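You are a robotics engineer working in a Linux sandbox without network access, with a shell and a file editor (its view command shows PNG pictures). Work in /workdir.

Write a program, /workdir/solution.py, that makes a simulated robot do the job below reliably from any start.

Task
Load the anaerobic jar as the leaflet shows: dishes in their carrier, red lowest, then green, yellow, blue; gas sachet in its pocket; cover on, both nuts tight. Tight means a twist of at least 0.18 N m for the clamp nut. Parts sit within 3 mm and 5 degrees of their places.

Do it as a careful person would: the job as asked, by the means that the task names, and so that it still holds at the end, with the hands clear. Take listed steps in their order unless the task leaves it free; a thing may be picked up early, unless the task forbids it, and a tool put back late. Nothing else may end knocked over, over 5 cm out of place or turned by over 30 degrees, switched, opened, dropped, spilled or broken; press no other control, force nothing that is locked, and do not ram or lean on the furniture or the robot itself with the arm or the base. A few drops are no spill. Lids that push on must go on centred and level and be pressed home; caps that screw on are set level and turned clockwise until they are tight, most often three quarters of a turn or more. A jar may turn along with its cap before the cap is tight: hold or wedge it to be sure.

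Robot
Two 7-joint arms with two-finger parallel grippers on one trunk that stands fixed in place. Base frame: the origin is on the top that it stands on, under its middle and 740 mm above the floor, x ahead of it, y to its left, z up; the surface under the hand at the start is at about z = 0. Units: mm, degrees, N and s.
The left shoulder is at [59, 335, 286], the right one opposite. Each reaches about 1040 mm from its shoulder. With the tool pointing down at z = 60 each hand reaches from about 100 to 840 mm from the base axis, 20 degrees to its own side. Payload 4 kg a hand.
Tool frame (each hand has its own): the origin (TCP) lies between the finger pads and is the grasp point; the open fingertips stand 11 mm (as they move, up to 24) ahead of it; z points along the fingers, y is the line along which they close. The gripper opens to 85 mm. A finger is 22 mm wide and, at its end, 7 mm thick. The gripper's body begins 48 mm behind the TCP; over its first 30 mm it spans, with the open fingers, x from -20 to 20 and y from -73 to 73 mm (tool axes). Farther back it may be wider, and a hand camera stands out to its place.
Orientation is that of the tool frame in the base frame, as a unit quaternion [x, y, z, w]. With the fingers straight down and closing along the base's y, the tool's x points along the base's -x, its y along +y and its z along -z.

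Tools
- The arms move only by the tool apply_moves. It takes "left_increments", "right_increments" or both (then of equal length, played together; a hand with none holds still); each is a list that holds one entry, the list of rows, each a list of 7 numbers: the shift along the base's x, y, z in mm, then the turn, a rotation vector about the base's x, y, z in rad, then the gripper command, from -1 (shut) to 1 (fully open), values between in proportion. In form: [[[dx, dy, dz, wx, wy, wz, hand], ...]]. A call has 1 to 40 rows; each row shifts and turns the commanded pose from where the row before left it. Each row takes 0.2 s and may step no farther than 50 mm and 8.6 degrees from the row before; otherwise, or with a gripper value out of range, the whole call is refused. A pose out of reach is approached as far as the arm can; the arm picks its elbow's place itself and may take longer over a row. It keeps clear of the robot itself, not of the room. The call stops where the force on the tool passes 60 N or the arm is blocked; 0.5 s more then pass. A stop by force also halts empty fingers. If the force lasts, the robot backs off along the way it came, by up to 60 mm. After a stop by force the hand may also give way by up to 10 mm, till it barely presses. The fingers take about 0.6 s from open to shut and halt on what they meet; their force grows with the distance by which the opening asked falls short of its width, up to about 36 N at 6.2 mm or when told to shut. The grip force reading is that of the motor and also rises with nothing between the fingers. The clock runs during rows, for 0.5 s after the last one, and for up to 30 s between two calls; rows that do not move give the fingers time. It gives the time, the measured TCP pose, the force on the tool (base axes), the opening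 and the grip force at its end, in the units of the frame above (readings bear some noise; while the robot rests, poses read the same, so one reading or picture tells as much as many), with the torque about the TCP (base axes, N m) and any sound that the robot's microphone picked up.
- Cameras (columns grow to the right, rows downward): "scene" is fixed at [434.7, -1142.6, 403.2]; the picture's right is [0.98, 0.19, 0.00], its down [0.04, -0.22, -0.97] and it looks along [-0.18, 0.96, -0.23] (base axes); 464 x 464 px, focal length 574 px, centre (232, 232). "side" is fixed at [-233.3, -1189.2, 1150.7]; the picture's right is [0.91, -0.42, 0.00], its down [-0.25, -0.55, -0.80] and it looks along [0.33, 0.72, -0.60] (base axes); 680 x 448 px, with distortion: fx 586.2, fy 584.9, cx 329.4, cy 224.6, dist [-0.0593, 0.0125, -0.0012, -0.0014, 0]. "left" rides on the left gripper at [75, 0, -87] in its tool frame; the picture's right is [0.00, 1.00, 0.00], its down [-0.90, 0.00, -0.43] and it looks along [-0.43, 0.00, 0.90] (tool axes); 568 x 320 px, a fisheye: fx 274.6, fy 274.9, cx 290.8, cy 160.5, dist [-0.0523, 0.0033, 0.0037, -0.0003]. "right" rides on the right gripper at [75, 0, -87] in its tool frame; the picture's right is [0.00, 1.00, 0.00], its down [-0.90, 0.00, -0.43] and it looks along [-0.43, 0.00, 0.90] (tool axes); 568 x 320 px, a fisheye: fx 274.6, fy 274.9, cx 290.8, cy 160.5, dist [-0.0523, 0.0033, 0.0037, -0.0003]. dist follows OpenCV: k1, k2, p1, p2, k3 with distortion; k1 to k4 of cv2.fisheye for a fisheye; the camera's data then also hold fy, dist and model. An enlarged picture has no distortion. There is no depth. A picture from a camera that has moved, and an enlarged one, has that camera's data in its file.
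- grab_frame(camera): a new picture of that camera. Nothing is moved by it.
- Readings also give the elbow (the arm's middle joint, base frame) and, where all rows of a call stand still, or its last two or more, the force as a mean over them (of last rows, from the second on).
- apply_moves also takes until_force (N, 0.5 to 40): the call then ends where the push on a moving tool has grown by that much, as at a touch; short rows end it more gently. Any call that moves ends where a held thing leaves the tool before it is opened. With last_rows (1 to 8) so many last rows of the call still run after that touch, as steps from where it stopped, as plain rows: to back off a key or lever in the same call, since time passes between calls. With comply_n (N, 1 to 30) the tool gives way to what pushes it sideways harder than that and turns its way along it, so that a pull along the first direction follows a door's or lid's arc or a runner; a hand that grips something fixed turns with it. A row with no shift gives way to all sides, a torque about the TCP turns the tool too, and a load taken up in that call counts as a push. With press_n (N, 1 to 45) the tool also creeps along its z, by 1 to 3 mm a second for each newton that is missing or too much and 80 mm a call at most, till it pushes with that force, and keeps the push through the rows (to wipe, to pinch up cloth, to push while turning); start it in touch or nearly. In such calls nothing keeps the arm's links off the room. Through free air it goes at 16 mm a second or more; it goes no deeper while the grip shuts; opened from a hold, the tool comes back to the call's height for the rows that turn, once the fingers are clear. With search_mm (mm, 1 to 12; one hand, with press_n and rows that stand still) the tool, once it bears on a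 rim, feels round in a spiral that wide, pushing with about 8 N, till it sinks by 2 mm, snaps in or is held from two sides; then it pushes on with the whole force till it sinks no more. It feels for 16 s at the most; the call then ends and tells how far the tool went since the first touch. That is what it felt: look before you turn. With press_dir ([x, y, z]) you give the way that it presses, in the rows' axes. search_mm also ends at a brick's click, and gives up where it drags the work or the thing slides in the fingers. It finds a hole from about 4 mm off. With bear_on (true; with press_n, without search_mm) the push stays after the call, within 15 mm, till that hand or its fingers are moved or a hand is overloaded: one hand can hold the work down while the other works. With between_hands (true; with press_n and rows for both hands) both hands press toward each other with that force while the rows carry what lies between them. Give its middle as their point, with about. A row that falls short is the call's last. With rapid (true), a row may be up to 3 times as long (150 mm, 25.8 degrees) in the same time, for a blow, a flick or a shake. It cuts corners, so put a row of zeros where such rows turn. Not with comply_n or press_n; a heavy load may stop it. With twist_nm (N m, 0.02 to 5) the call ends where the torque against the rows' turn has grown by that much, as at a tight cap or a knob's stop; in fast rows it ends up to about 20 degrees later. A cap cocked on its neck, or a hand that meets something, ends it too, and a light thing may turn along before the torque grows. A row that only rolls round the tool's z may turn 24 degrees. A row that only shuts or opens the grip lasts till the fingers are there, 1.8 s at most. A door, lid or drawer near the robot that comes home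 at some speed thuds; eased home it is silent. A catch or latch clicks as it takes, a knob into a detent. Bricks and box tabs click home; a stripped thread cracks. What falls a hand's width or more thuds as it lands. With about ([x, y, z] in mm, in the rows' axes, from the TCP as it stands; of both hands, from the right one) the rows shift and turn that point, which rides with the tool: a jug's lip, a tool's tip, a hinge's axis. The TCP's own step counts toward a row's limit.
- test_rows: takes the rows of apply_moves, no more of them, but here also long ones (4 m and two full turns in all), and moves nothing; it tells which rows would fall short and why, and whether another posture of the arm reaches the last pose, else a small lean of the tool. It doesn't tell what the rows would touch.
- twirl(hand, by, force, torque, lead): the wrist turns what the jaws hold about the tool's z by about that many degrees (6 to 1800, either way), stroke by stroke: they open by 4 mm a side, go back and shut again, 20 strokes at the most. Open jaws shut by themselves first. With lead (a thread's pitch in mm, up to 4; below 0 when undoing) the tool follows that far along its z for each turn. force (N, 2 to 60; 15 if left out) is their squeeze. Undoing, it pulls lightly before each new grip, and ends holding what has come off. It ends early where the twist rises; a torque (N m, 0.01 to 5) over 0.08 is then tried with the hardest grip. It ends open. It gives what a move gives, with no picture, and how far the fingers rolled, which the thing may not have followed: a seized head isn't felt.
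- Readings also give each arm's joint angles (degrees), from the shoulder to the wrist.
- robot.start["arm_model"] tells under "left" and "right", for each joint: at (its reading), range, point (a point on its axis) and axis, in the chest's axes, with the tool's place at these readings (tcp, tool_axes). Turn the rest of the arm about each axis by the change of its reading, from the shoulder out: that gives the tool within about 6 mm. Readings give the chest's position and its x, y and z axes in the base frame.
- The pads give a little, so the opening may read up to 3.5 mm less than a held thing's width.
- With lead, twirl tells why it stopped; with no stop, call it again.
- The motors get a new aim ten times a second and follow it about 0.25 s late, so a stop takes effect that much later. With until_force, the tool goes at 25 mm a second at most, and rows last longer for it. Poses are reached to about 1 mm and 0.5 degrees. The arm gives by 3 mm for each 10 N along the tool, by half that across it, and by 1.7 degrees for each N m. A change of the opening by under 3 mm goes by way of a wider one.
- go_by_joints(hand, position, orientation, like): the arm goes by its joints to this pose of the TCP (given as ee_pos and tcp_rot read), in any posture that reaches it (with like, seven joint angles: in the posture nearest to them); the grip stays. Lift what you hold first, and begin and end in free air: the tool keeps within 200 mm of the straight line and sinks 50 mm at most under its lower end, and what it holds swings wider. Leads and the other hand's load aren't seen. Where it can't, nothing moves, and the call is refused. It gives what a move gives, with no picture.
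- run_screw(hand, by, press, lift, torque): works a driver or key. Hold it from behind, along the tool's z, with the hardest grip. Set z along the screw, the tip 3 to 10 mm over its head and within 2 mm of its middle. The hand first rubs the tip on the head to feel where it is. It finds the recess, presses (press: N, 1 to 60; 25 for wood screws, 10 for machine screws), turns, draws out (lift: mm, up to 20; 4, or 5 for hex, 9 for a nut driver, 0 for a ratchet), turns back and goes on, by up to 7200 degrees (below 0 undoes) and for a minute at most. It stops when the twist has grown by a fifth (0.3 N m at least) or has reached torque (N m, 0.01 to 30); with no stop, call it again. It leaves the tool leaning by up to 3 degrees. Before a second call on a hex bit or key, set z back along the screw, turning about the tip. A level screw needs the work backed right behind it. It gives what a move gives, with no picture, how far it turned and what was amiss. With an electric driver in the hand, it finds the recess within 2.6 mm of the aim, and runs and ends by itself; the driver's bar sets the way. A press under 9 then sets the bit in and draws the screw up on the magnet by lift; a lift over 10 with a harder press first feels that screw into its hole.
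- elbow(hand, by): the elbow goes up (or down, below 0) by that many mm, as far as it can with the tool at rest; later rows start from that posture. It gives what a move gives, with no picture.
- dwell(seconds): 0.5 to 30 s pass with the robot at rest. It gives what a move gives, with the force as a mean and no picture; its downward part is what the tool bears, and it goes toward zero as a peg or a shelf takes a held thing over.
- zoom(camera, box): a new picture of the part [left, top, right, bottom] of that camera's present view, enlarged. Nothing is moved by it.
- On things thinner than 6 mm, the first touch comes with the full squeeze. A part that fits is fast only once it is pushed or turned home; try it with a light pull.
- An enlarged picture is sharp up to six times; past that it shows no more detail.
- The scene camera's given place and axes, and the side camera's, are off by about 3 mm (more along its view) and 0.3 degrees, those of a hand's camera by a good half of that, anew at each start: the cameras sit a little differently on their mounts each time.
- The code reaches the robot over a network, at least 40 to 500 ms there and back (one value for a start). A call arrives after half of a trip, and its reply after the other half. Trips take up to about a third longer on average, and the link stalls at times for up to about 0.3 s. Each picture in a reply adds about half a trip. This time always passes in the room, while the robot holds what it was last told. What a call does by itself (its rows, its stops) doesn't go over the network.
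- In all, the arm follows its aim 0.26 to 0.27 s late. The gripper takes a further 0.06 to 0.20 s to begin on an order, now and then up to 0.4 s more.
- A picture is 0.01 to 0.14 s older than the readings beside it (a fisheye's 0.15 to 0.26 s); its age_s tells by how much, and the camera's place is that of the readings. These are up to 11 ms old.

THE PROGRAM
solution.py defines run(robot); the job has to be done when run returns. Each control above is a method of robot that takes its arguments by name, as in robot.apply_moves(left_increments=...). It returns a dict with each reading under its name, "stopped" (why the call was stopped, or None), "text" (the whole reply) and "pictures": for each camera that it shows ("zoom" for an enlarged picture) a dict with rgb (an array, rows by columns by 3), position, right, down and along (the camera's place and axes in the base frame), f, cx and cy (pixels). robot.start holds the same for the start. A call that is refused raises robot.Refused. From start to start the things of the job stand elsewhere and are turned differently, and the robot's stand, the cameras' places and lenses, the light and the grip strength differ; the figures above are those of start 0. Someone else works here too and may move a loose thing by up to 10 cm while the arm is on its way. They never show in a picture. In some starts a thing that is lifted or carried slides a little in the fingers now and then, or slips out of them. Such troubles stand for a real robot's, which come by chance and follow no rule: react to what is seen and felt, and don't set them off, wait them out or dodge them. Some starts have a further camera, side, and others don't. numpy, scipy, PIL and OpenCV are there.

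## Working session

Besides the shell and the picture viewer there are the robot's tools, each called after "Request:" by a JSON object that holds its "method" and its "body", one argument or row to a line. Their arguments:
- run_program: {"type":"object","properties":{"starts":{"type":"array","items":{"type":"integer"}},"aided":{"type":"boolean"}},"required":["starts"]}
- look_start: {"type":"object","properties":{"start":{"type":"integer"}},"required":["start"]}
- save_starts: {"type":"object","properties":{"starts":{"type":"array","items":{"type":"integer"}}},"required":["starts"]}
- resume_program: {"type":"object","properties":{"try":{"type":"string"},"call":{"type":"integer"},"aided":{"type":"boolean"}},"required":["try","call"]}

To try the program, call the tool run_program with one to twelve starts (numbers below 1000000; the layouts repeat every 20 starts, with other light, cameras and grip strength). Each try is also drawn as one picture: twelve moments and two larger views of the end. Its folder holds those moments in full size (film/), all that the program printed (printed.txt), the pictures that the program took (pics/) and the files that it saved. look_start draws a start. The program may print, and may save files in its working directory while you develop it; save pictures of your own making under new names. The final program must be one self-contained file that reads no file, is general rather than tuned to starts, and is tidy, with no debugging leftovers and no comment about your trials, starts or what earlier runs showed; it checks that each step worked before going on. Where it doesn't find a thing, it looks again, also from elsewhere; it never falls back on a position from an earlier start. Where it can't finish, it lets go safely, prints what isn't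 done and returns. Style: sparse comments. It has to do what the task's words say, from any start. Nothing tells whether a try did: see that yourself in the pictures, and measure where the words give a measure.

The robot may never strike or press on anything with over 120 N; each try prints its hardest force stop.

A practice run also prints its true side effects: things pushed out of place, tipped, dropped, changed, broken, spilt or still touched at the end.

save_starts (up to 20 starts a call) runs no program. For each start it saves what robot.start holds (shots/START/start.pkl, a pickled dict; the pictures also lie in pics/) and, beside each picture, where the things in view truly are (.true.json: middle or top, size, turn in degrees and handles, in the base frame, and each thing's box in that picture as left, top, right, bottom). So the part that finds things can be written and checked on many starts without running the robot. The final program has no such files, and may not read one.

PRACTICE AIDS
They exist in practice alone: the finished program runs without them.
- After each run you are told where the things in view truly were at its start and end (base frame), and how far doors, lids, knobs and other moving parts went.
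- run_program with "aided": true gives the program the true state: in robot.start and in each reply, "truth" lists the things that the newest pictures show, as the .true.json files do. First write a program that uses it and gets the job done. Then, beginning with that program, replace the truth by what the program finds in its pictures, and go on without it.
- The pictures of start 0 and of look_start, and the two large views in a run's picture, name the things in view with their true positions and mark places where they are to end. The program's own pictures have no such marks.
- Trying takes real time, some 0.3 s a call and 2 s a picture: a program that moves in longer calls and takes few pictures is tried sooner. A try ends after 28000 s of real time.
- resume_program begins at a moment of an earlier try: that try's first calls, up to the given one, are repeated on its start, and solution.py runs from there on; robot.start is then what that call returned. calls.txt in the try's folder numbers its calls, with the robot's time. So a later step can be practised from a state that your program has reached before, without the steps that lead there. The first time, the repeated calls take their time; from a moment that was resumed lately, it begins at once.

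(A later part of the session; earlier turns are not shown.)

```bash
cd /workdir/dev; cat parts/45_survey.py parts/50_plan.py
```

```text
# ---------------------------------------------------------------- the bench from above

SHADES = ("bench", "red", "green", "yellow", "blue", "plain", "dark", "printed")
ROBOT_COLUMNS = [((0, 0), 45), ((60, 332), 55), ((60, -332), 55)]


def shades(view):
    """For each pixel, from 0 to 1, how much it has of each shade; colours are taken against the bench's."""
    logs = np.log(cv2.GaussianBlur(view.rgb, (0, 0), 0.7) + 8)
    pixels = view.project(box_points((120, -400, 0), (520, 450, 0), 15))
    logs -= np.median(view.sample(pixels, logs)[view.sees(pixels)], axis=0)
    warm, cool, light = logs[..., 0] - logs[..., 1], logs[..., 2] - logs[..., 1], logs.mean(-1)
    colours = [ramp(np.hypot(warm, cool), 0.13, 0.08) * ramp(light, -1.1, -0.9),
               ramp(warm, 0.2, 0.4) * ramp(cool, -0.45, -0.3), ramp(warm, 0.05, -0.08) * ramp(cool, -0.12, -0.22),
               ramp(warm, 0.05, 0.15) * ramp(cool, -0.22, -0.4), ramp(cool, 0.05, 0.14)]
    plain = 1 - np.max(colours, axis=0)
    grain = cv2.GaussianBlur(np.abs(light - cv2.GaussianBlur(light, (0, 0), 3)), (0, 0), 6)
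    return np.dstack([*colours, plain, plain * ramp(light, -0.3, -0.6), plain * ramp(grain, 0.02, 0.04)]).astype(np.float32)


class Chart:
    """Wide pictures of the bench, laid over each other at any height."""

    CELL = 3.0

    def __init__(self, views):
        self.layers = [(view, shades(view)) for view in views]
        self.cells = np.stack(np.mgrid[0:720:self.CELL, -540:630:self.CELL, 0:1], -1)[:, :, 0]
        self.levels = {}

    def votes(self, points):
        """How many pictures show each point, and how many of them in each shade."""
        seen, total = 0, 0
        for view, image in self.layers:
            pixels = view.project(points)
            sees = view.sees(pixels)[..., None]
            seen, total = seen + sees, total + sees * view.sample(pixels, image)
        return seen, total

    def ring(self, shade, z, inner, outer):
        """Round every cell, the share of a ring at that height that has the shade."""
        if z not in self.levels:
            seen, total = self.votes(self.cells + [0, 0, z])
            self.levels[z] = total / np.maximum(seen, 1)
        reach = int(outer / self.CELL) + 1
        radius = np.hypot(*np.mgrid[-reach:reach + 1, -reach:reach + 1]) * self.CELL
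        kernel = (radius >= inner) & (radius <= outer)
        return cv2.filter2D(self.levels[z][..., SHADES.index(shade)], -1, kernel / kernel.sum())

    def candidates(self, signs, lift=0.0):
        """Scores and places where the rings have the shares that the signs ask for, the best first."""
        score = np.prod([0.02 + ramp(self.ring(shade, z + lift, inner, outer), none, full)
                         for shade, z, inner, outer, none, full in signs], axis=0)
        smooth = ndimage.gaussian_filter(score, 1.0)
        peaks = (smooth == ndimage.maximum_filter(smooth, 11)) & (score > 0.04)
        found = [(float(value), place(*cell)) for value, cell in zip(score[peaks], self.cells[peaks])]
        found = [entry for entry in found if all(apart(entry[1], place(*at)) > radius + 12 for at, radius in ROBOT_COLUMNS)]
        return sorted(found, key=lambda entry: -entry[0])

    def surroundings(self, parts):
        """Points on whatever else stands on the bench, as high as the pictures leave room for."""
        cells = self.cells[::3, ::3]
        heights = np.arange(0.0, 331, 15)
        seen, total = self.votes(cells[:, :, None] + heights[:, None] * [0, 0, 1])
        solid = np.cumprod(total[..., SHADES.index("bench")] < np.maximum(0.8, 0.3 * seen[..., 0]), axis=2)
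        for part in parts:
            solid[np.linalg.norm(cells[..., :2] - part.pose[:2, 3], axis=-1) < part.kind.radius + 12] = 0
        solid[~ndimage.binary_opening(solid[..., 0], np.ones((2, 2)))] = 0
        patches = ndimage.label(solid[..., 0])[0]
        widths = 3 * self.CELL * np.sqrt(np.bincount(patches.ravel()))
        top = np.minimum(15.0 * solid.sum(2), 2.5 * widths[patches])

        # A leaflet leans back from its lower edge.
        printed = total[:, :, 1, SHADES.index("printed")] / np.maximum(seen[:, :, 1, 0], 1) > 0.3
        wide = ndimage.uniform_filter(1.0 * (printed & (top > 0)), 9) > 0.62
        paper = ndimage.binary_dilation(wide, np.ones((3, 3)), iterations=9, mask=top > 0)
        inward = cells[:, :, None, :2] - unit(cells[:, :, None, :2]) * np.arange(0, 200, 9)[:, None]
        index = np.rint((inward - cells[0, 0, :2]) / (3 * self.CELL)).astype(int)
        depth = 9.0 * np.cumprod(top[index[..., 0], index[..., 1]] > 0, axis=2).sum(2)
        top = np.where(paper, np.minimum(top, 1.75 * depth), top)
        self.top, self.paper = top, paper  #dev

        lowest = ndimage.minimum_filter(top, 3)
        i, j, k = np.nonzero((heights <= top[..., None]) & (heights > lowest[..., None] - 15) & (top[..., None] > 0))
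        return np.vstack([cells[i, j] + heights[k, None] * [0, 0, 1], *[drum(radius, 330, at) for at, radius in ROBOT_COLUMNS]])
# ---------------------------------------------------------------- planning

CRUISE = 150.0


class Scene:
    """What stands where, and which poses of the hands keep clear of it."""

    def __init__(self, arms):
        self.arms = arms
        self.jar, self.carrier = Part("jar", JAR), Part("carrier", CARRIER)
        self.sachet, self.stand, self.cover = Part("sachet", SACHET), Part("sachet stand", STAND), Part("cover", COVER)
        self.dishes = [Part(f"{colour} dish", kind) for colour, kind in DISHES.items()]
        self.nuts = [Part("first nut", NUT), Part("second nut", NUT)]
        self.parts = [self.jar, self.cover, *self.dishes, *self.nuts, self.carrier, self.stand, self.sachet]
        self.sachet.holder, self.sachet.offset, self.sachet.lost = self.stand, place(z=SACHET_FOOT), False
        self.surroundings = np.zeros((0, 3))

    def riders(self, part):
        return [other for other in self.parts if other.holder is part]

    def placed(self):
        """The parts that stand somewhere known and are in no hand."""
        return [part for part in self.parts if part.root().holder is None and part.root().offset is not None]

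    def note_place(self, part, pose):
        if part.holder is self.stand:
            self.stand.offset = place(*pose[:2, 3], 0, yaw_of(pose))
        part.seen_at(pose)

    def signs(self, part):
        """How the part looks from afar with what lies on it, and how far that is raised."""
        if part is self.stand:
            return SACHET.signs[:3 if self.riders(part) else 2], 0.0
        tops = [other for other in self.riders(part) if other is self.cover or other in self.dishes]
        return (tops[-1].kind.signs, tops[-1].offset[2, 3]) if tops else (part.kind.signs, 0.0)

    def held_by(self, arm):
        return next((part for part in self.parts if part.holder is arm), None)

    def shape(self, part, bare=False):
        """The edges that the part shows as things stand; bare leaves out those of the dishes in it."""
        stack = [dish for dish in self.dishes if dish.holder is part]
        if stack:
            def edges(eye):
                own = past_stack(carrier_edges(eye), stack[-1].offset[2, 3] + 12, eye)
                return own if bare else np.vstack([own, moved_edges(stack[-1].kind.edges, stack[-1].offset, eye)])
            return edges
        if part is self.jar and self.cover.holder is part:
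            nuts = [nut for nut in self.nuts if nut.holder is part]
            ears = [x for x, _ in STUDS if all(nut.offset[0, 3] * x < 0 for nut in nuts)]

            def edges(eye):
                cover = moved_edges(functools.partial(cover_edges, ears=ears), place(z=RIM), eye)
                return np.vstack([cover, *[moved_edges(nut_edges, nut.offset, eye)[::3] for nut in nuts]])
            return edges
        if part is self.sachet and isinstance(part.holder, Part):
            return functools.partial(sachet_edges, lowest=30 if part.holder is self.stand else 60)
        return part.kind.edges

    def obstacles(self, arm=None, without=None, close=None):
        """Points, each with the margin to keep from it; the hand may come right up to the part called close."""
        groups = [(self.surroundings, 12.0)]
        for part in self.placed():
            if not (without and part.rides_on(without)):
                groups.append((carry(part.pose, part.kind.solid), 1.0 if close and part.rides_on(close) else 6.0))
        for other in self.arms:
            if arm and other is not arm:
                groups.append((carry(other.rest, np.vstack([box_points(*box, 30) for box in hand_boxes(60)])), 35.0))
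        return np.vstack([np.column_stack([points, np.full(len(points), margin)]) for points, margin in groups])


def clearance(pose, opening, obstacles, load=None):
    """The least room round the hand and its load, beyond the margins."""
    local = (obstacles[:, :3] - pose[:3, 3]) @ pose[:3, :3]
    near = np.hypot(local[:, 0], local[:, 1]) < 165
    boxes = hand_boxes(opening)
    if load:
        points = carry(load.offset, load.kind.solid)
        boxes.append((points.min(0), points.max(0)))
    low, high = np.array(boxes).transpose(1, 0, 2)[:, :, None]
    outside = np.maximum(low - local[near], local[near] - high)
    distance = np.linalg.norm(np.maximum(outside, 0), axis=2) + np.minimum(outside.max(2), 0)
    return float(np.min(distance - obstacles[near, 3], initial=25.0))


def rate(arm, pose, opening, obstacles, load=None):
    """How good a working pose is, up to 1; at 0 or below it cannot be used."""
    reach = min(arm.reach(pose), arm.reach(at_height(pose, max(pose[2, 3], CRUISE + 30))))
    if reach <= 0:
        return -1.0
    room = clearance(pose, opening, obstacles, load)
    return 0.2 + 0.65 * reach + 0.15 * ramp(room, 0, 15) if room > 0 else -1.0


def is_barred(arm, pose, barred):
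    return any(arm is other and apart(pose, bad) < 15 and np.linalg.norm(turn_between(pose, bad)) < 10 for other, bad in barred)


def last_stroke(middle):
    """The first, middle and last pose that a tightening stroke may take."""
    return [middle @ place(yaw=way * (LAST_STROKE / 2 + 5)) for way in (-1, 0, 1)]


def pair_hands(scene, nut, barred):
    """The arm that turns the nut and its pose mid-stroke; the arm that holds the cover down and its pose."""
    obstacles, cover = scene.obstacles(close=scene.jar), scene.cover.pose
    spots = [spot for spot in arc(50, COVER_PLATE, spacing=26)[:, :3] if apart(cover @ place(*spot), nut.pose) > 95]
    presses = [cover @ Grip(spot, yaw, pitch, 0).pose for spot in spots for yaw in range(0, 360, 30) for pitch in (-20, -35)]
    grips = [tool(*nut.pose[:2, 3], NUT_SEAT + NUT_GRIP, yaw) for yaw in range(0, 360, 30)]
    best, score = None, 0.0
    for arm, helper in itertools.permutations(scene.arms):
        holds = [(rate(helper, raised(press, 3), 0, obstacles), press, cKDTree(helper.skeleton(press)))
                 for press in presses if not is_barred(helper, press, barred)]
        for grip in (grip for grip in grips if not is_barred(arm, grip, barred)):
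            stroke = last_stroke(grip)
            ease = min(rate(arm, pose, NUT_OPENING, obstacles) for pose in stroke)
            body = np.vstack([arm.skeleton(pose) for pose in stroke])
            for hold, press, other in (entry for entry in holds if min(ease, entry[0]) > 0):
                gap = ramp(other.query(body)[0].min(), 135, 190)
                worth = min(ease, hold, gap) + 0.1 * (ease + hold + gap)
                if worth > score and gap > 0:
                    best, score = (arm, grip, helper, press), worth
                    pair_hands.info = np.round([ease, hold, gap], 2)  #dev
    if best is None:
        raise Trouble(f"the hands have no room to tighten the {nut.name}")
    note("pair_hands", pair_hands.info)  #dev
    return best


class Move:
    def __init__(self, score, arm=None, grip=None, source=None, goal=None):
        self.score, self.arm, self.grip, self.source, self.goal = score, arm, grip, source, goal


class Planner:
    """Chooses the arm and the grip for a move, and a stop on the bench where no single grip does it."""

    def __init__(self, scene, part, receiver=None, barred=()):
        self.scene, self.part, self.barred = scene, part, barred
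        self.loose = {arm: scene.obstacles(arm, part, part.holder) for arm in scene.arms}
        self.tight = {arm: scene.obstacles(arm, part, receiver) for arm in scene.arms}
        self.known = {}

    def rated(self, arm, pose, opening, obstacles):
        if is_barred(arm, pose, self.barred):
            return -1.0
        key = (arm.side, opening, obstacles is self.loose, *np.round(pose[:3].ravel(), 2))
            self.known[key] = rate(arm, pose, opening, obstacles[arm])

    def takes(self, source, grips):
        for arm, grip, twin in itertools.product(self.scene.arms, grips, self.part.twins(source)):
            score = self.rated(arm, twin @ grip.pose, grip.width + 18, self.loose)
            if score > 0:
                yield Move(score, arm, grip, twin)

    def ends(self, goal, grips):
        """The arms and grips that can set the part down at the goal."""
        options = [Move(self.rated(arm, goal @ grip.pose, grip.width + 6, self.tight), arm, grip, goal=goal)
                   for arm in self.scene.arms for grip in grips]
        return [option for option in options if option.score > 0]

    def direct(self, source, ends):
        moves = [Move(-1.0)]
        for end, twin in itertools.product(ends, self.part.twins(source)):
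            score = self.rated(end.arm, twin @ end.grip.pose, end.grip.width + 18, self.loose)
            if score > 0:
                worth = min(score, end.score) + 0.1 * (score + end.score - 2) - end.grip.cost
                moves.append(Move(worth, end.arm, end.grip, twin, end.goal))
        return max(moves, key=lambda move: move.score)

    def free_spots(self, near):
        obstacles = self.scene.obstacles(without=self.part)
        spots = box_points((160, -300, 0), (560, 400, 0), 20)[:, :2]
        room = cKDTree(obstacles[:, :2]).query(spots)[0] - self.part.kind.radius
        worth = np.minimum(room, 70) - np.linalg.norm(spots - near[:2, 3], axis=1) / 15
        chosen = []
        for k in np.argsort(-worth):
            if room[k] > 25 and all(np.linalg.norm(spots[k] - other) > 55 for other in chosen):
                chosen.append(spots[k])
        return chosen[:16]

    def by_way_of(self, onward, takes=None):
        """The best move to a free spot, given how well things go on from there."""
        source = self.part.pose
        takes = takes or sorted(self.takes(source, self.part.kind.grips), key=lambda move: move.grip.cost - move.score)
        takes = [move for arm in self.scene.arms for move in [take for take in takes if take.arm is arm][:4]]
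        best = Move(-1.0)
        for (x, y), yaw in itertools.product(self.free_spots(source), range(0, self.part.kind.period, 30)):
            spot = place(x, y, 0, yaw)
            ahead = onward(spot)
            for take in takes if ahead > best.score else ():
                there = self.rated(take.arm, spot @ take.grip.pose, take.grip.width + 10, self.loose)
                first = min(take.score, there) - take.grip.cost
                score = min(first, ahead) + 0.1 * (first + ahead - 2) - apart(spot, source) / 4000
                if min(there, ahead) > 0 and score > best.score:
                    best = Move(score, take.arm, take.grip, take.source, spot)
        return best
```

```bash
cd /workdir/dev; cat parts/60_hands.py
```

```text
# ---------------------------------------------------------------- moving and looking

class Hands:
    """Takes the arms about the bench and finds the parts with their cameras."""

    def __init__(self, robot):
        self.link = Link(robot)
        self.arms = [Arm(self.link, side) for side in ("left", "right")]
        self.scene = Scene(self.arms)
        self.barred = []
        self.surveys = 0

    def hang(self, arm, pose):
        """How far the hand or its load comes below the TCP."""
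        load = self.scene.held_by(arm)
        points = [[0, 0, tip_ahead(0)], *(carry(load.offset, load.kind.solid) if load else [])]
        return -np.min(np.array(points) @ pose[2, :3])

    def above(self, arm, pose, level=CRUISE):
        return at_height(pose, max(pose[2, 3], level + self.hang(arm, pose)))

    def route(self, arm, goal):
        obstacles, load = self.scene.obstacles(), self.scene.held_by(arm)
        detours = [[], [arm.drawn_in(arm.pose), arm.drawn_in(goal)], [tool(370, 220 * arm.outward, 0, 180)]]
        cruise = max([CRUISE, *(part.pose[2, 3] + part.kind.height + 12 for part in self.scene.placed())])
        for level, stops in itertools.product(cruise + np.array([0, 70, 140]), detours):
            marks = [self.above(arm, pose, level) for pose in (arm.pose, *stops, goal)]
            way = [pose for start, end in zip(marks, marks[1:]) for pose in arm.sweep(start, end)]
            room = [clearance(pose, arm.opening, obstacles, load) for pose in way]
            free = min(room) > min(0, room[0] - 1, room[-1] - 1) and (stops is detours[-1] or all(map(arm.leeway, way)))
            if free and arm.can_follow([*way, goal]):
                return [*way, goal]
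        self.barred.append((arm, goal))
        raise Trouble(f"the {arm.side} hand has no way there")

    def write_off(self, part):
        """Takes the part for fallen; it is looked for again."""
        part.offset, part.holder = place(*part.pose[:2, 3], 0, yaw_of(part.pose)), None
        part.lost, part.seated = True, False

    def check_load(self, arm):
        load = self.scene.held_by(arm)
        if load and arm.opening < load.grip.width - 6:
            self.write_off(load)
            raise Trouble(f"the {load.name} slipped out of the fingers")

    def go(self, arm, poses, **options):
        stopped = arm.follow(poses, **options)
        self.check_load(arm)
        if stopped:
            raise Trouble(f"the {arm.side} arm was stopped: {stopped}")

    def glide(self, arm, goal):
        way = self.route(arm, goal)
        legs = np.array_split(way, len(way) // 13 + 1)
        for leg in legs:
            arm.raise_elbow(70)
            self.go(arm, list(leg), pause=2 * (leg is legs[-1]))

    def rest(self, arm):
        if np.linalg.norm(arm.pose[:3, 3] - arm.rest[:3, 3]) > 20:
            self.glide(arm, arm.rest)

    def travel(self, arm, goal):
        for other in self.arms:
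            if other is not arm:
                self.rest(other)
        self.glide(arm, goal)
        note(arm.side, "at", arm.pose, "elbow off", np.round(arm.reading("elbow") - arm.posture(goal)[0]), "y", arm.reading("elbow")[1], "roll", round(arm.roll(goal)))  #dev
        if np.linalg.norm(arm.pose[:3, 3] - goal[:3, 3]) > 8 or np.linalg.norm(turn_between(arm.pose, goal)) > 4:
            self.barred.append((arm, goal))
            raise Trouble(f"the {arm.side} arm fell short")

    def viewpoint(self, arm, part, attitude, angle):
        """The pose with this attitude from which the camera has the part at that angle from the tool's axis."""
        middle = carry(part.pose, [0, 0, part.kind.height / 2])
        load, level = self.scene.held_by(arm), max(CRUISE, part.pose[2, 3] + part.kind.height + 15)
        if part is self.scene.jar and self.scene.cover.holder is part:
            middle, level = middle + [0, 0, 55], 275
        elif part.kind is STUD:
            level = 172
        elif part.kind.radius > 60 and not load:
            level += 45
        pose = self.above(arm, at_height(attitude, 0), level)
        eye, ray = carry(pose, CAMERA_AT), pose[:3, :3] @ [-np.sin(np.radians(angle)), 0, np.cos(np.radians(angle))]
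        return place(*(middle - eye - ray * (middle[2] - eye[2]) / ray[2])) @ pose

    def viewpoints(self, part, arms, liked=None):
        """Arms and poses for a look at the part, the handiest first."""
        found = []
        for arm in arms:
            load, start = self.scene.held_by(arm), arm.pose if liked is None else liked
            attitude = start if load else tool(0, 0, 0, yaw_of(start))
            angles = (20, 8, 32) if not load else {COVER: (0,), NUT: (4, 12)}.get(load.kind, (6, 12))
            obstacles = self.scene.obstacles(arm)
            for yaw, angle in itertools.product(range(-180, 180, 30), angles):
                pose = self.viewpoint(arm, part, place(yaw=yaw) @ attitude, angle)
                score = rate(arm, pose, arm.opening, obstacles, load)
                if score > 0:
                    effort = abs(yaw) / 700 + abs(angle - angles[0]) / 150 + apart(pose, arm.pose) / 3000
                    found.append((score - effort - 0.1 * (apart(arm.pose, arm.rest) < 20), arm, pose))
        return [(arm, pose) for _, arm, pose in sorted(found, key=lambda entry: -entry[0])]

    def picture(self, arm, box=None, subject=None):
        if box is None:
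            picture = self.link.call("grab_frame", camera=arm.side)["pictures"][arm.side]
        else:
            picture = self.link.call("zoom", camera=arm.side, box=box)["pictures"]["zoom"]
        view = View(picture, arm.mount, arm.pose, arm.opening)
        view.index = self.link.shots  #dev
        load = self.scene.held_by(arm)
        if load and load is not subject:
            view.hide(carry(load.pose, load.kind.solid))
        return view

    def close_up(self, arm, part, margin):
        points = carry(part.pose, part.kind.solid)
        pixels = arm.first_view.project(carry(arm.first_view.tool @ inverse(arm.pose), points))
        size = np.array(arm.first_view.rgb.shape[1::-1])
        spare = margin * arm.first_view.focal[0] / np.linalg.norm(points.mean(0) - carry(arm.pose, CAMERA_AT))
        half = np.minimum(max(48, np.ptp(pixels, axis=0).max() / 2 + spare), size / 2)
        centre = np.clip((pixels.min(0) + pixels.max(0)) / 2, half, size - half)
        return self.picture(arm, [int(v) for v in (*(centre - half), *(centre + half))], part)

    def match(self, view, part, spread, turned, free=FLAT, bare=False):
        """Looks for the part in the view near where it should be, and notes its place."""
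        edges, turned = self.scene.shape(part, bare), min(turned, part.kind.period / 2)
        yaws = np.arange(-turned, turned + 0.1, 5 if part.kind.radius < 60 else 3)
        try:
            starts = [part.pose, *search(view, edges, part.pose, spread, yaws, min(2.0, part.kind.radius / 6))]
            fits = [fit([view], edges, start, free, FINE if part.kind is STUD else COARSE) for start in starts]
        except Trouble:
            return False
        pose, share = max(fits, key=lambda entry: entry[1] * (abs(entry[0][2, 3] - part.pose[2, 3]) < 9))
        note("match", part.name, "pic", view.index, pose, "share", share, [round(f[1], 2) for f in fits], "was", part.pose)  #dev
        keep(view, part, pose, share)  #dev
        if share < (0.7 if part in self.scene.dishes else 0.55):
            return False
        self.scene.note_place(part, pose)
        x, y, _ = np.abs(carry(inverse(pose), view.camera[:3, 3]))
        edge_on = part.kind is SACHET and y < 0.6 * (x - 15)
        return not edge_on

    def find(self, part, arms=None, liked=None, spread=14, turned=180, free=FLAT, sides=3):
        """Goes to look at the part, from other sides too if need be; returns the arm and its view."""
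        tried = []
        for arm, pose in self.viewpoints(part, arms or self.arms, liked):
            if len(tried) < sides and all(abs(wrap(yaw_of(pose) - yaw)) > 50 for yaw in tried):
                tried.append(yaw_of(pose))
                self.travel(arm, pose)
                view = self.close_up(arm, part, spread)
                if self.match(view, part, spread, turned, free):
                    return arm, view
        part.root().lost = True
        raise Trouble(f"the {part.name} is not where it was expected")

    def calibrate(self, arm):
        """Finds how the camera sits on the hand from views of the jar at different wrist angles."""
        jar, views = self.scene.jar, []
        options = [pose for _, pose in self.viewpoints(jar, [arm])]
        chosen = options[:1]
        while options and len(chosen) < 3:
            chosen.append(max(options, key=lambda pose: min(100, *(abs(wrap(yaw_of(pose) - yaw_of(other))) for other in chosen))))
        chosen.sort(key=arm.roll, reverse=bool(arm.roll(arm.pose) > 0))
        for pose in chosen:
            self.travel(arm, pose)
            view, before = self.close_up(arm, jar, 12), jar.pose
            if self.match(view, jar, 14, 9, LEVEL):
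                jar.offset[2, 3] = 0.0
                views = [*views, view] if apart(before, jar.pose) < 8 else [view]
        jar.lost = len(views) < 2
        if jar.lost:
            raise Trouble("the jar is not where it was expected")
        pose, share = fit(views, JAR.edges, jar.pose, ranges=(4, 3, 2, 1.5, 0.8, 0.6), mounts=True)
        note("calibrated", arm.side, arm.mount, pose, share)  #dev
        if share < 0.5:
            arm.mount[:] = 0.0
            raise Trouble(f"the views of the {arm.side} camera do not agree")
        jar.seen_at(pose)
        arm.calibrated = True

    def survey(self):
        """Wide pictures of the whole bench, from other places each time."""
        views, shifted = [], (0, 30, -25)[self.surveys % 3]
        self.surveys += 1
        for arm in sorted(self.arms, key=lambda arm: -apart(arm.pose, arm.rest)):
            if not self.scene.held_by(arm):
                arm.ask_opening(FULL_OPENING)
            for x, y, yaw in ((290, 330, 90), (380, 350, 180), (400, 120, 180), (400, 190, -90)):
                self.travel(arm, tool(x + shifted, y * arm.outward, 400, yaw * arm.outward))
                views.append(self.picture(arm))
        return Chart(views)

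    def guesses(self, chart, part):
        """Places where the part may stand, the likeliest first."""
        last = part.offset
        others = [other for other in self.scene.placed() if other.holder is None and other is not part and not other.lost]
        found = [(score * (1.0 if last is None or apart(last, pose) < 160 else 0.5), pose)
                 for score, pose in chart.candidates(*self.scene.signs(part))
                 if all(apart(pose, other.pose) > 0.7 * other.kind.radius + 8 for other in others)]
        note("guesses", part.name, [(round(s, 2), p[:2, 3].tolist()) for s, p in found[:3]])  #dev
        return [pose for _, pose in sorted(found, key=lambda entry: -entry[0])[:3]]

    def take_stock(self):
        """Surveys the bench and measures every part whose place is not known."""
        scene, chart, options = self.scene, self.survey(), {}
        for part in (part for part in scene.parts if part.holder is None):
            places = self.guesses(chart, part)
            if part is scene.stand and not scene.riders(part):
                part.offset = next((pose for pose in places if 15 < apart(pose, part.pose) < 130), part.offset)
            elif part.lost or not any(apart(pose, part.pose) < 12 for pose in places):
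                options[part] = places + ([] if part.offset is None else [part.offset])
                part.offset, part.lost = next(iter(options[part]), None), False
        scene.surroundings = chart.surroundings(scene.placed())
        for part in options:
            part.lost = True
        while options:
            active = max(self.arms, key=lambda arm: apart(arm.pose, arm.rest))
            part = min(options, key=lambda part: apart(part.offset, active.pose) if options[part] else 0)
            self.confirm(part, options.pop(part))
        scene.surroundings = chart.surroundings(scene.placed())
        missing = [part.name for part in scene.parts if part.lost]
        if missing:
            raise Trouble(f"not found: {', '.join(missing)}")

    def confirm(self, part, places):
        arms = [arm for arm in self.arms if not self.scene.held_by(arm)]
        for pose in places:
            part.offset = pose
            try:
                self.find(self.scene.sachet if part is self.scene.stand else part, arms,
                          free=FLAT if all(arm.calibrated for arm in arms) else LEVEL)
            except Trouble:
                continue
            for thing, z in ((part, 0.0), *[(rider, SACHET_FOOT) for rider in self.scene.riders(self.scene.stand)]):
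                thing.offset[2, 3] = z
            part.lost = any(other is not part and other.holder is None and not other.lost
                            and apart(other.pose, part.pose) < 12 for other in self.scene.placed())
            if not part.lost:
                return
        part.offset = places[-1] if places else None
```

```bash
cd /workdir/dev; cat parts/70_job.py
```

```text
# ---------------------------------------------------------------- the job

PITCH, TIGHT, HOLD_DOWN = 1.0, 0.3, 15.0
MOST_TROUBLES, MOST_REPEATS = 16, 4


class Berth:
    """Where a part belongs: its seats in the receiver, and how far above them its guides begin."""

    def __init__(self, part, receiver, seats, grips, mouth, push):
        self.part, self.receiver, self.seats, self.grips, self.mouth, self.push = part, receiver, seats, grips, mouth, push


class Job(Hands):
    def __init__(self, robot):
        super().__init__(robot)
        scene = self.scene
        heights = [TRAY + DISH_HEIGHT * k for k in range(len(scene.dishes))]
        upright = [grip for grip in NUT.grips if grip.pitch == 0]
        self.berths = [
            *[Berth(dish, scene.carrier, [place(z=z)], DISH_GRIPS[:2], 65 - z, 5) for dish, z in zip(scene.dishes, heights)],
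            Berth(scene.carrier, scene.jar, [place(0, SEAT_Y, JAR_FLOOR)], CARRIER.grips[:10], 7, 6),
            Berth(scene.sachet, scene.jar, [place(0, POCKET_Y, JAR_FLOOR)], SACHET.grips, 53, 8),
            Berth(scene.cover, scene.jar, [place(z=RIM)], COVER.grips, STUD_TOP - RIM, 12),
            *[Berth(nut, scene.jar, [place(x, 0, NUT_SEAT) for x, _ in STUDS], upright, STUD_TOP - NUT_SEAT, 3)
              for nut in scene.nuts]]
        self.loose_nuts = list(scene.nuts)
        self.current = None

    # Taking up and setting down

    def close_on(self, move, part):
        """Brings the open fingers round the part, checking its place on the way, and shuts them."""
        arm, grip = move.arm, move.grip
        self.scene.note_place(part, move.source)
        arm.ask_opening(grip.width + (18 if part.holder is None else 12))
        self.travel(arm, raised(move.source @ grip.pose, 45))
        if not self.match(self.close_up(arm, part, 12), part, 13, 5, FLAT if part.holder in (None, self.scene.stand) else LEVEL):
            self.find(part, [arm], spread=25, turned=30, sides=2)
            self.travel(arm, raised(part.pose @ grip.pose, 45))
            self.match(self.close_up(arm, part, 6), part, 6, 5)
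        if apart(part.pose, move.source) > 8:
            raise Trouble(f"the {part.name} has been moved")
        pose = part.pose @ grip.pose
        self.go(arm, [raised(pose, 25)], step=12)
        try:
            self.go(arm, [raised(pose, 5)], step=5, until_force=4)
            self.go(arm, [pose], step=2, until_force=4)
            note("grip at", arm.pose, "err", arm.pose[:3, 3] - pose[:3, 3], turn_between(arm.pose, pose))  #dev
            arm.set_opening(0)
            note("closed", arm.opening, arm.reading("ft_force"), arm.reading("grasp_force"), arm.pose)  #dev
            if not grip.width - 5 < arm.opening < grip.width + 3:
                arm.set_opening(grip.width + 12)
                raise Trouble(f"the fingers did not close on the {part.name}")
        except Trouble:
            part.root().lost = True
            if part.failures:
                self.barred.append((arm, pose))
            raise
        part.grip = grip

    def pick(self, move, part):
        self.close_on(move, part)
        part.pass_to(move.arm)
        part.offset[1, 3] = inverse(move.grip.pose)[1, 3]
        part.seated = False
        self.go(move.arm, [raised(move.arm.pose, 12)], step=6)

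    def measure_hold(self, arm, part):
        """Notes how the part lies in the fingers; returns whether the picture showed it."""
        view = self.close_up(arm, part, 8)
        edges = functools.partial(moved_edges, self.scene.shape(part), part.offset)
        starts = [shift([x, 0, z, 0, lean, 0]) for x, z, lean in
                  ((0, 0, 0), (0, 5, 0), (4, 2, 0), (-4, 2, 0), (0, 2, 7), (0, 2, -7), (0, 10, 0), (0, 2, 15), (0, 2, -15))]
        best, share = arm.pose, 0.0
        for start in starts:
            pose, found = fit([view], edges, arm.pose @ start, FREE, (4.0, 3.0, 1.5, 0.8, 0.6),
                              stiffness=np.array([0.2, 0.2, 0.2, 3.0, 0.3, 0.3]))
            if found > share + 0.03:
                best, share = pose, found
            if share > 0.85:
                break
        keep(view, part, best @ part.offset, share)  #dev
        change = inverse(arm.pose) @ best  #dev
        note("in hand", part.name, "pic", view.index, "moved", change[:3, 3], turn_between(np.eye(4), change), "share", share)  #dev
        if share > 0.6:
            part.seen_at(best @ part.offset)
        return share > 0.6

    def lower(self, arm, part, goal, mouth, push):
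        """Lets the held part down until it bears; returns its height over the goal, or None if nothing bore it."""
        pose = goal @ inverse(part.offset)
        stages = [(mouth + 8, 5, 3), (mouth + 2.5, 2, 3), (max(mouth - 6, 3), 1.5, push), (4, 4, push), (-6, 1, 3)]
        for height, step, force in stages:
            if height < arm.pose[2, 3] - pose[2, 3] - 1:
                stopped = arm.follow([raised(pose, height)], step=step, until_force=force)
                self.check_load(arm)
                if height == mouth + 2.5 and not stopped and part.kind in (COVER, NUT):
                    arm.settle(raised(pose, height))
                note("  lower", height, "off", arm.pose[:3, 3] - pose[:3, 3], turn_between(arm.pose, pose), arm.reading("ft_force"), arm.opening)  #dev
                if stopped:
                    return arm.pose[2, 3] - pose[2, 3]
        return None

    def let_go(self, arm, part, holder):
        arm.set_opening(part.grip.width + 9)
        part.pass_to(holder)
        self.go(arm, [raised(arm.pose, 20)], step=8, until_force=6)

    def set_down(self, arm, part, spot, holder=None):
        self.travel(arm, raised(spot @ inverse(part.offset), 40))
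        self.measure_hold(arm, part)
        left = self.lower(arm, part, spot, 0 if holder is None else 25, 3)
        if left is not None and left > 5:
            self.barred.append((arm, spot @ part.grip.pose))
            raise Trouble(f"something is in the way of the {part.name}")
        self.let_go(arm, part, holder)
        part.seen_at(spot)

    def put_aside(self, arm, part):
        """Sets the held part back on the bench, the sachet into its stand."""
        if part is self.scene.sachet:
            spot = max(part.twins(raised(self.scene.stand.pose, SACHET_FOOT)),
                       key=lambda twin: arm.reach(twin @ inverse(part.offset)))
            return self.set_down(arm, part, spot, self.scene.stand)
        planner = Planner(self.scene, part, None, self.barred)
        move = planner.by_way_of(lambda spot: 1.0, [Move(1.0, arm, part.grip, part.pose)])
        if not move.arm:
            raise Trouble(f"there is no room for the {part.name}")
        return self.set_down(arm, part, move.goal)

    def shift_part(self, move, part):
        self.pick(move, part)
        self.set_down(move.arm, part, move.goal)

    # Placing

    def free_seats(self, berth):
        taken = [other.offset for other in self.scene.riders(berth.receiver)
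                 if other.kind is berth.part.kind and other is not berth.part]
        return [seat for seat in berth.seats if all(apart(seat, offset) > 20 for offset in taken)]

    def ends(self, planner, berth):
        return [end for seat in self.free_seats(berth) for end in planner.ends(berth.receiver.pose @ seat, berth.grips)]

    def clear_carrier(self, berth):
        """Moves the carrier to where the hands can load it and lift it, if they cannot where it stands."""
        carrier = self.scene.carrier
        planner = Planner(self.scene, carrier, self.scene.jar, self.barred)

        def loadable(spot):
            return max(planner.rated(arm, spot @ berth.seats[0] @ grip.pose, grip.width + 6, planner.loose)
                       for arm in self.arms for grip in berth.grips)

        if loadable(carrier.pose) < 0.45:
            ends = self.ends(planner, next(other for other in self.berths if other.part is carrier))
            move = planner.by_way_of(lambda spot: min(loadable(spot), max(0.3, planner.direct(spot, ends).score)))
            note("carrier first", loadable(carrier.pose), move.score, move.goal)  #dev
            if move.arm and loadable(move.goal) > loadable(carrier.pose) + 0.1:
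                self.shift_part(move, carrier)

    def bring(self, berth):
        """Picks the part up in a grip that suits its seat, after moving it on the bench if none does."""
        part = berth.part
        for stops in range(3):
            planner = Planner(self.scene, part, berth.receiver, self.barred)
            ends = self.ends(planner, berth)
            move = planner.direct(part.pose, ends)
            note("plan", part.name, move.score, move.arm and (move.arm.side, move.grip.pitch))  #dev
            if move.score < (0.4, 0.2, -2)[stops] and part is not self.scene.sachet:
                detour = planner.by_way_of(lambda spot: planner.direct(spot, ends).score)
                note("detour", detour.score, detour.arm and (detour.arm.side, detour.grip.pitch), detour.goal)  #dev
                if detour.arm and detour.score > move.score:
                    self.shift_part(detour, part)
                    continue
            if move.arm:
                return self.pick(move, part)
        raise Trouble(f"no grip takes the {part.name} to its place")

    def aim(self, arm, berth):
        """Measures the receiver; returns the seat, turned the way that suits the hand, and its pose."""
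        part, receiver = berth.part, berth.receiver
        obstacles = self.scene.obstacles(arm, part, receiver)

        def ease(seat):
            pose = receiver.pose @ seat @ inverse(part.offset)
            return sum(max(0, rate(arm, pose, arm.opening + 6, obstacles - [0, 0, 0, slack])) for slack in (0, 1.5, 3))

        seat = max((twin for seat in self.free_seats(berth) for twin in part.twins(seat)), key=ease)
        note("aim", part.name, seat, np.array([ease(twin) for twin in part.twins(seat)][:2]))  #dev
        self.find(receiver, [arm], receiver.pose @ seat @ inverse(part.offset), 12, 10)
        if ease(seat) <= 0:
            part.failures += 2
            raise Trouble(f"this grip does not take the {part.name} to its place")
        return seat, receiver.pose @ seat

    def hover(self, arm, part, pose):
        """Brings the held part to the pose and makes up for how it lies in the fingers."""
        self.travel(arm, pose @ inverse(part.offset))
        if not self.measure_hold(arm, part) and not part.failures:
            raise Trouble(f"the {part.name} has shifted in the fingers")
        self.go(arm, [pose @ inverse(part.offset)], step=5)

    def insert(self, arm, berth):
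        part, receiver = berth.part, berth.receiver
        seat, goal = self.aim(arm, berth)
        if receiver is self.scene.carrier:
            aside = goal @ place(0, -7)
            self.hover(arm, part, at_height(aside, 114))
            self.go(arm, [at_height(aside, 76) @ inverse(part.offset)], step=5, until_force=3)
        else:
            self.hover(arm, part, at_height(goal, CRUISE))
        left = self.lower(arm, part, goal, berth.mouth, berth.push)
        note("left", part.name, left)  #dev
        if left is None or left > 3.5:
            raise Trouble(f"the {part.name} did not come to its seat")
        self.let_go(arm, part, receiver)
        part.offset = seat
        self.go(arm, [self.above(arm, arm.pose)], pause=2)

    def inspect(self, berth, arm=None):
        """Checks by a picture that the part sits on a seat, and marks it as seated or not."""
        part, receiver = berth.part, berth.receiver
        view = self.close_up(arm, receiver, 6) if arm else None
        if not (view and self.match(view, receiver, 4, 3, bare=True) and self.match(view, part, 4, 10)):
            arm, view = self.find(receiver, spread=8, turned=6)
            if not self.match(view, part, 6, 180):
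                try:
                    self.find(part, spread=6)
                except Trouble:
                    self.write_off(part)
                    raise
        miss = min((inverse(seat) @ part.offset for seat in berth.seats), key=lambda pose: np.linalg.norm(pose[:3, 3]))
        note("seated", part.name, miss)  #dev
        part.seated = bool(np.linalg.norm(miss[:2, 3]) < 2.8 and abs(wrap(yaw_of(miss), part.kind.period)) < 4.5)
        if not part.seated:
            raise Trouble(f"the {part.name} does not sit right")

    # Nuts

    def stroke(self, arm, axis):
        """The yaw at which a clockwise stroke round the axis begins, and the stroke's length."""
        middle = tool(*axis, NUT_SEAT + NUT_GRIP, -arm.roll(tool(*axis, NUT_SEAT + NUT_GRIP, 0)))
        obstacles = self.scene.obstacles(arm, self.scene.jar)
        rolls = np.arange(120, -121, -30)
        free = [rate(arm, middle @ place(yaw=-roll), NUT_OPENING, obstacles) > 0 for roll in rolls]
        runs = [[roll for roll, _ in run] for good, run in itertools.groupby(zip(rolls, free), lambda pair: pair[1]) if good]
        run = max(runs, key=len, default=[])
        if len(run) < 3:
            raise Trouble("the hand has no room to turn the nut")
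        return yaw_of(middle) + run[0], float(run[0] - run[-1])

    def start_nut(self, arm, berth):
        """Sets the held nut on its stud and turns it until the thread holds it."""
        nut = berth.part
        stud = Part("stud", STUD)
        stud.holder, stud.offset = berth.receiver, self.aim(arm, berth)[0]
        self.find(stud, [arm], spread=2.5, turned=0, free=FLAT[:2], sides=2)
        goal = stud.pose
        yaw, length = self.stroke(arm, goal[:2, 3])
        goal = goal @ place(yaw=yaw - yaw_of(goal @ inverse(nut.offset)))
        self.hover(arm, nut, raised(goal, 32))
        left = self.lower(arm, nut, goal, berth.mouth, berth.push)
        note("left", nut.name, left)  #dev
        if left is None or not 4 < left < berth.mouth - 0.4:
            raise Trouble(f"the {nut.name} did not find its stud")
        poses = [raised(goal, left - 1.5 * share) @ place(yaw=-length * share) @ inverse(nut.offset)
                 for share in np.linspace(0, 1, int(length / 8) + 1)[1:]]
        arm.follow(poses, twist_nm=0.12)
        note("first stroke", nut.pose, arm.reading("ft_force"), arm.reading("wrist_torque"))  #dev
        self.check_load(arm)
        self.let_go(arm, nut, berth.receiver)
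        nut.seated, nut.failures = True, 0

    def look_at_nut(self, arm, nut):
        """Looks at a nut on its stud from just above; returns how far over its seat it is."""
        self.go(arm, [at_height(arm.pose, nut.pose[2, 3] + 65)], pause=2)
        if not self.match(self.close_up(arm, nut, 6), nut, 5, 15, LEVEL):
            try:
                self.find(nut, [arm], spread=6, free=LEVEL)
            except Trouble:
                self.find(self.scene.jar, spread=8, turned=6)
                self.write_off(nut)
                raise
        return nut.pose[2, 3] - NUT_SEAT

    def regrip(self, arm, nut, yaw):
        """Rolls the open hand back to this yaw and shuts it on the nut."""
        pose = tool(*nut.pose[:2, 3], max(nut.pose[2, 3], NUT_SEAT) + NUT_GRIP, yaw)
        arm.ask_opening(NUT_OPENING)
        arm.spin(arm.roll(arm.pose) - arm.roll(pose), 23.5)
        arm.raise_elbow(130)
        self.go(arm, [pose], step=5, until_force=5)
        arm.set_opening(0)
        self.check_grip(arm, nut)

    def check_grip(self, arm, nut):
        if not 22 < arm.opening < 29:
            arm.set_opening(NUT_OPENING)
            raise Trouble(f"the fingers are not on the {nut.name}")

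    def screw(self, arm, nut, by, step, limit):
        """Turns the gripped nut on; returns how far it went and whether the twist stopped it."""
        before = arm.roll(arm.pose)
        stopped = arm.spin(by, step, PITCH * by / 360, twist_nm=limit)
        turned = before - arm.roll(arm.pose)
        nut.seen_at(place(*nut.pose[:2, 3], nut.pose[2, 3] - PITCH * turned / 360, yaw_of(arm.pose) - 15))
        note("screw", round(nut.pose[2, 3] - NUT_SEAT, 1), "turned", round(turned), arm.pose, arm.opening, arm.reading("ft_force"), arm.reading("wrist_torque"))  #dev
        self.check_grip(arm, nut)
        return turned, bool(stopped)

    def run_down(self, arm, nut):
        """Spins a started nut down until it meets the cover."""
        first, length = self.stroke(arm, nut.pose[:2, 3])
        stalls = 0
        while stalls < 3 and nut.pose[2, 3] > NUT_SEAT - 0.8:
            close = nut.pose[2, 3] < NUT_SEAT + 1.8
            self.regrip(arm, nut, first)
            _, stopped = self.screw(arm, nut, length, 12 if close else 23.5, 0.1)
            stalls += 3 if close and (stopped or arm.twist > 0.13) else stopped
            arm.set_opening(NUT_OPENING)
        nut.offset[2, 3] = max(nut.offset[2, 3], NUT_SEAT)
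        self.go(arm, [raised(arm.pose, 25)], step=8)

    def hold_down(self, arm, pose):
        """Presses the shut fingers on the cover, so that the jar cannot turn along with a nut."""
        arm.ask_opening(0)
        self.glide(arm, raised(pose, 12))
        arm.follow([raised(pose, -4)], step=3, until_force=3)
        arm.play(arm.still(6), press_n=HOLD_DOWN, press_dir=[0, 0, -1], bear_on=True)
        note("hold", arm.pose, arm.pose[:3, 3] - pose[:3, 3], arm.reading("ft_force"))  #dev
        if arm.reading("ft_force")[2] < HOLD_DOWN / 2 or abs(arm.pose[2, 3] - pose[2, 3]) > 6:
            self.barred.append((arm, pose))
            raise Trouble("the hand does not bear on the cover")

    def tighten(self, arm, nut, first):
        """Turns the nut on by small steps until it bears the twist at rest."""
        total, most, limit = 0.0, 0.0, 600.0
        while total < limit and most < TIGHT:
            self.regrip(arm, nut, first)
            end = total + LAST_STROKE
            while total < min(end, limit) and most < TIGHT:
                by = 4.0 if most > 0.1 or total < 10 else 8.0
                self.screw(arm, nut, by, 3.5, 1.0)
                total, most = total + by, max(most, arm.twist)
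                limit = min(limit, total + 120) if most > 0.15 else limit
            arm.set_opening(NUT_OPENING)
        if most < 0.8 * TIGHT:
            raise Trouble(f"the {nut.name} does not get tight")

    def finish_nut(self, nut):
        """Tightens the nut while the other hand holds the jar."""
        self.current = nut
        self.find(self.scene.jar, spread=20, turned=15)
        arm, grip, helper, press = pair_hands(self.scene, nut, self.barred)
        note("pair", arm.side, grip, press)  #dev
        arm.ask_opening(NUT_OPENING)
        self.travel(arm, at_height(grip, nut.pose[2, 3] + 65))
        if self.look_at_nut(arm, nut) > 2.2 and nut.failures < 2:
            nut.failures += 1
            return self.run_down(arm, nut)
        self.hold_down(helper, press)
        if not arm.can_follow(last_stroke(grip)):
            self.barred.append((arm, grip))
            raise Trouble("the hands are in each other's way")
        self.tighten(arm, nut, yaw_of(last_stroke(grip)[0]))
        self.go(helper, [raised(helper.pose, 20)], step=8)
        self.rest(helper)
        height = self.look_at_nut(arm, nut)
        note("tight", nut.name, "height", height)  #dev
        if height > 2.5:
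            raise Trouble(f"the {nut.name} binds above its seat")
        self.loose_nuts.remove(nut)

    # The whole

    def advance(self):
        """Does the next thing that is left; returns False when nothing is."""
        scene = self.scene
        berth = next((berth for berth in self.berths if not berth.part.seated), None)
        nut = next((nut for nut in self.loose_nuts if nut.seated), None)
        if any(part.lost for part in scene.parts):
            self.take_stock()
        elif not all(arm.calibrated for arm in self.arms):
            self.calibrate(max((arm for arm in self.arms if not arm.calibrated), key=lambda arm: apart(arm.pose, arm.rest)))
        elif berth:
            self.fill(berth)
        elif nut:
            self.finish_nut(nut)
        else:
            return False
        return True

    def fill(self, berth):
        part = self.current = berth.part
        if part.holder not in self.arms:
            if berth.receiver is self.scene.carrier:
                self.clear_carrier(berth)
            self.bring(berth)
        arm = part.holder
        if part.kind is NUT:
            self.start_nut(arm, berth)
            self.look_at_nut(arm, part)
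            self.run_down(arm, part)
        else:
            self.insert(arm, berth)
            self.inspect(berth, arm)

    def recover(self):
        """Lifts the hands clear, and sets down a part that has failed too often in its grip."""
        for arm in self.arms:
            part = self.scene.held_by(arm)
            if self.above(arm, arm.pose)[2, 3] > arm.pose[2, 3] + 1:
                self.go(arm, [self.above(arm, arm.pose)], step=5, until_force=15)
            if part and part.failures >= 3:
                self.put_aside(arm, part)
                part.failures = 1

    def begin(self):
        for arm in self.arms:
            arm.follow([at_height(arm.pose, arm.rest[2, 3])])
        for arm in self.arms:
            try:
                arm.unwind()
            except Trouble:
                self.rest(arm)
            note("unwound", arm.pose, arm.reading("joint angles"))  #dev

    def end(self):
        for arm in self.arms:
            for _ in range(3):
                try:
                    self.recover()
                    if self.scene.held_by(arm):
                        self.put_aside(arm, self.scene.held_by(arm))
                    self.rest(arm)
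                    break
                except Trouble as trouble:
                    print(f"While clearing away: {trouble}.")

    def work(self):
        troubles, steps = [], [self.begin]
        while len(troubles) < MOST_TROUBLES:
            try:
                if steps:
                    steps.pop()()
                if not self.advance():
                    break
            except Trouble as trouble:
                print(f"Trying again: {trouble}.")
                troubles, steps = [*troubles, str(trouble)], [self.recover]
                if self.current:
                    self.current.failures += 1
                if troubles[-MOST_REPEATS:].count(str(trouble)) == MOST_REPEATS:
                    break
        self.end()
        return ([f"the {berth.part.name} is not in its place" for berth in self.berths if not berth.part.seated]
                + [f"the {nut.name} is not tight" for nut in self.loose_nuts])


def run(robot):
    undone = Job(robot).work()
    print(f"Not done: {'; '.join(undone)}." if undone else "The jar is loaded and closed.")
```

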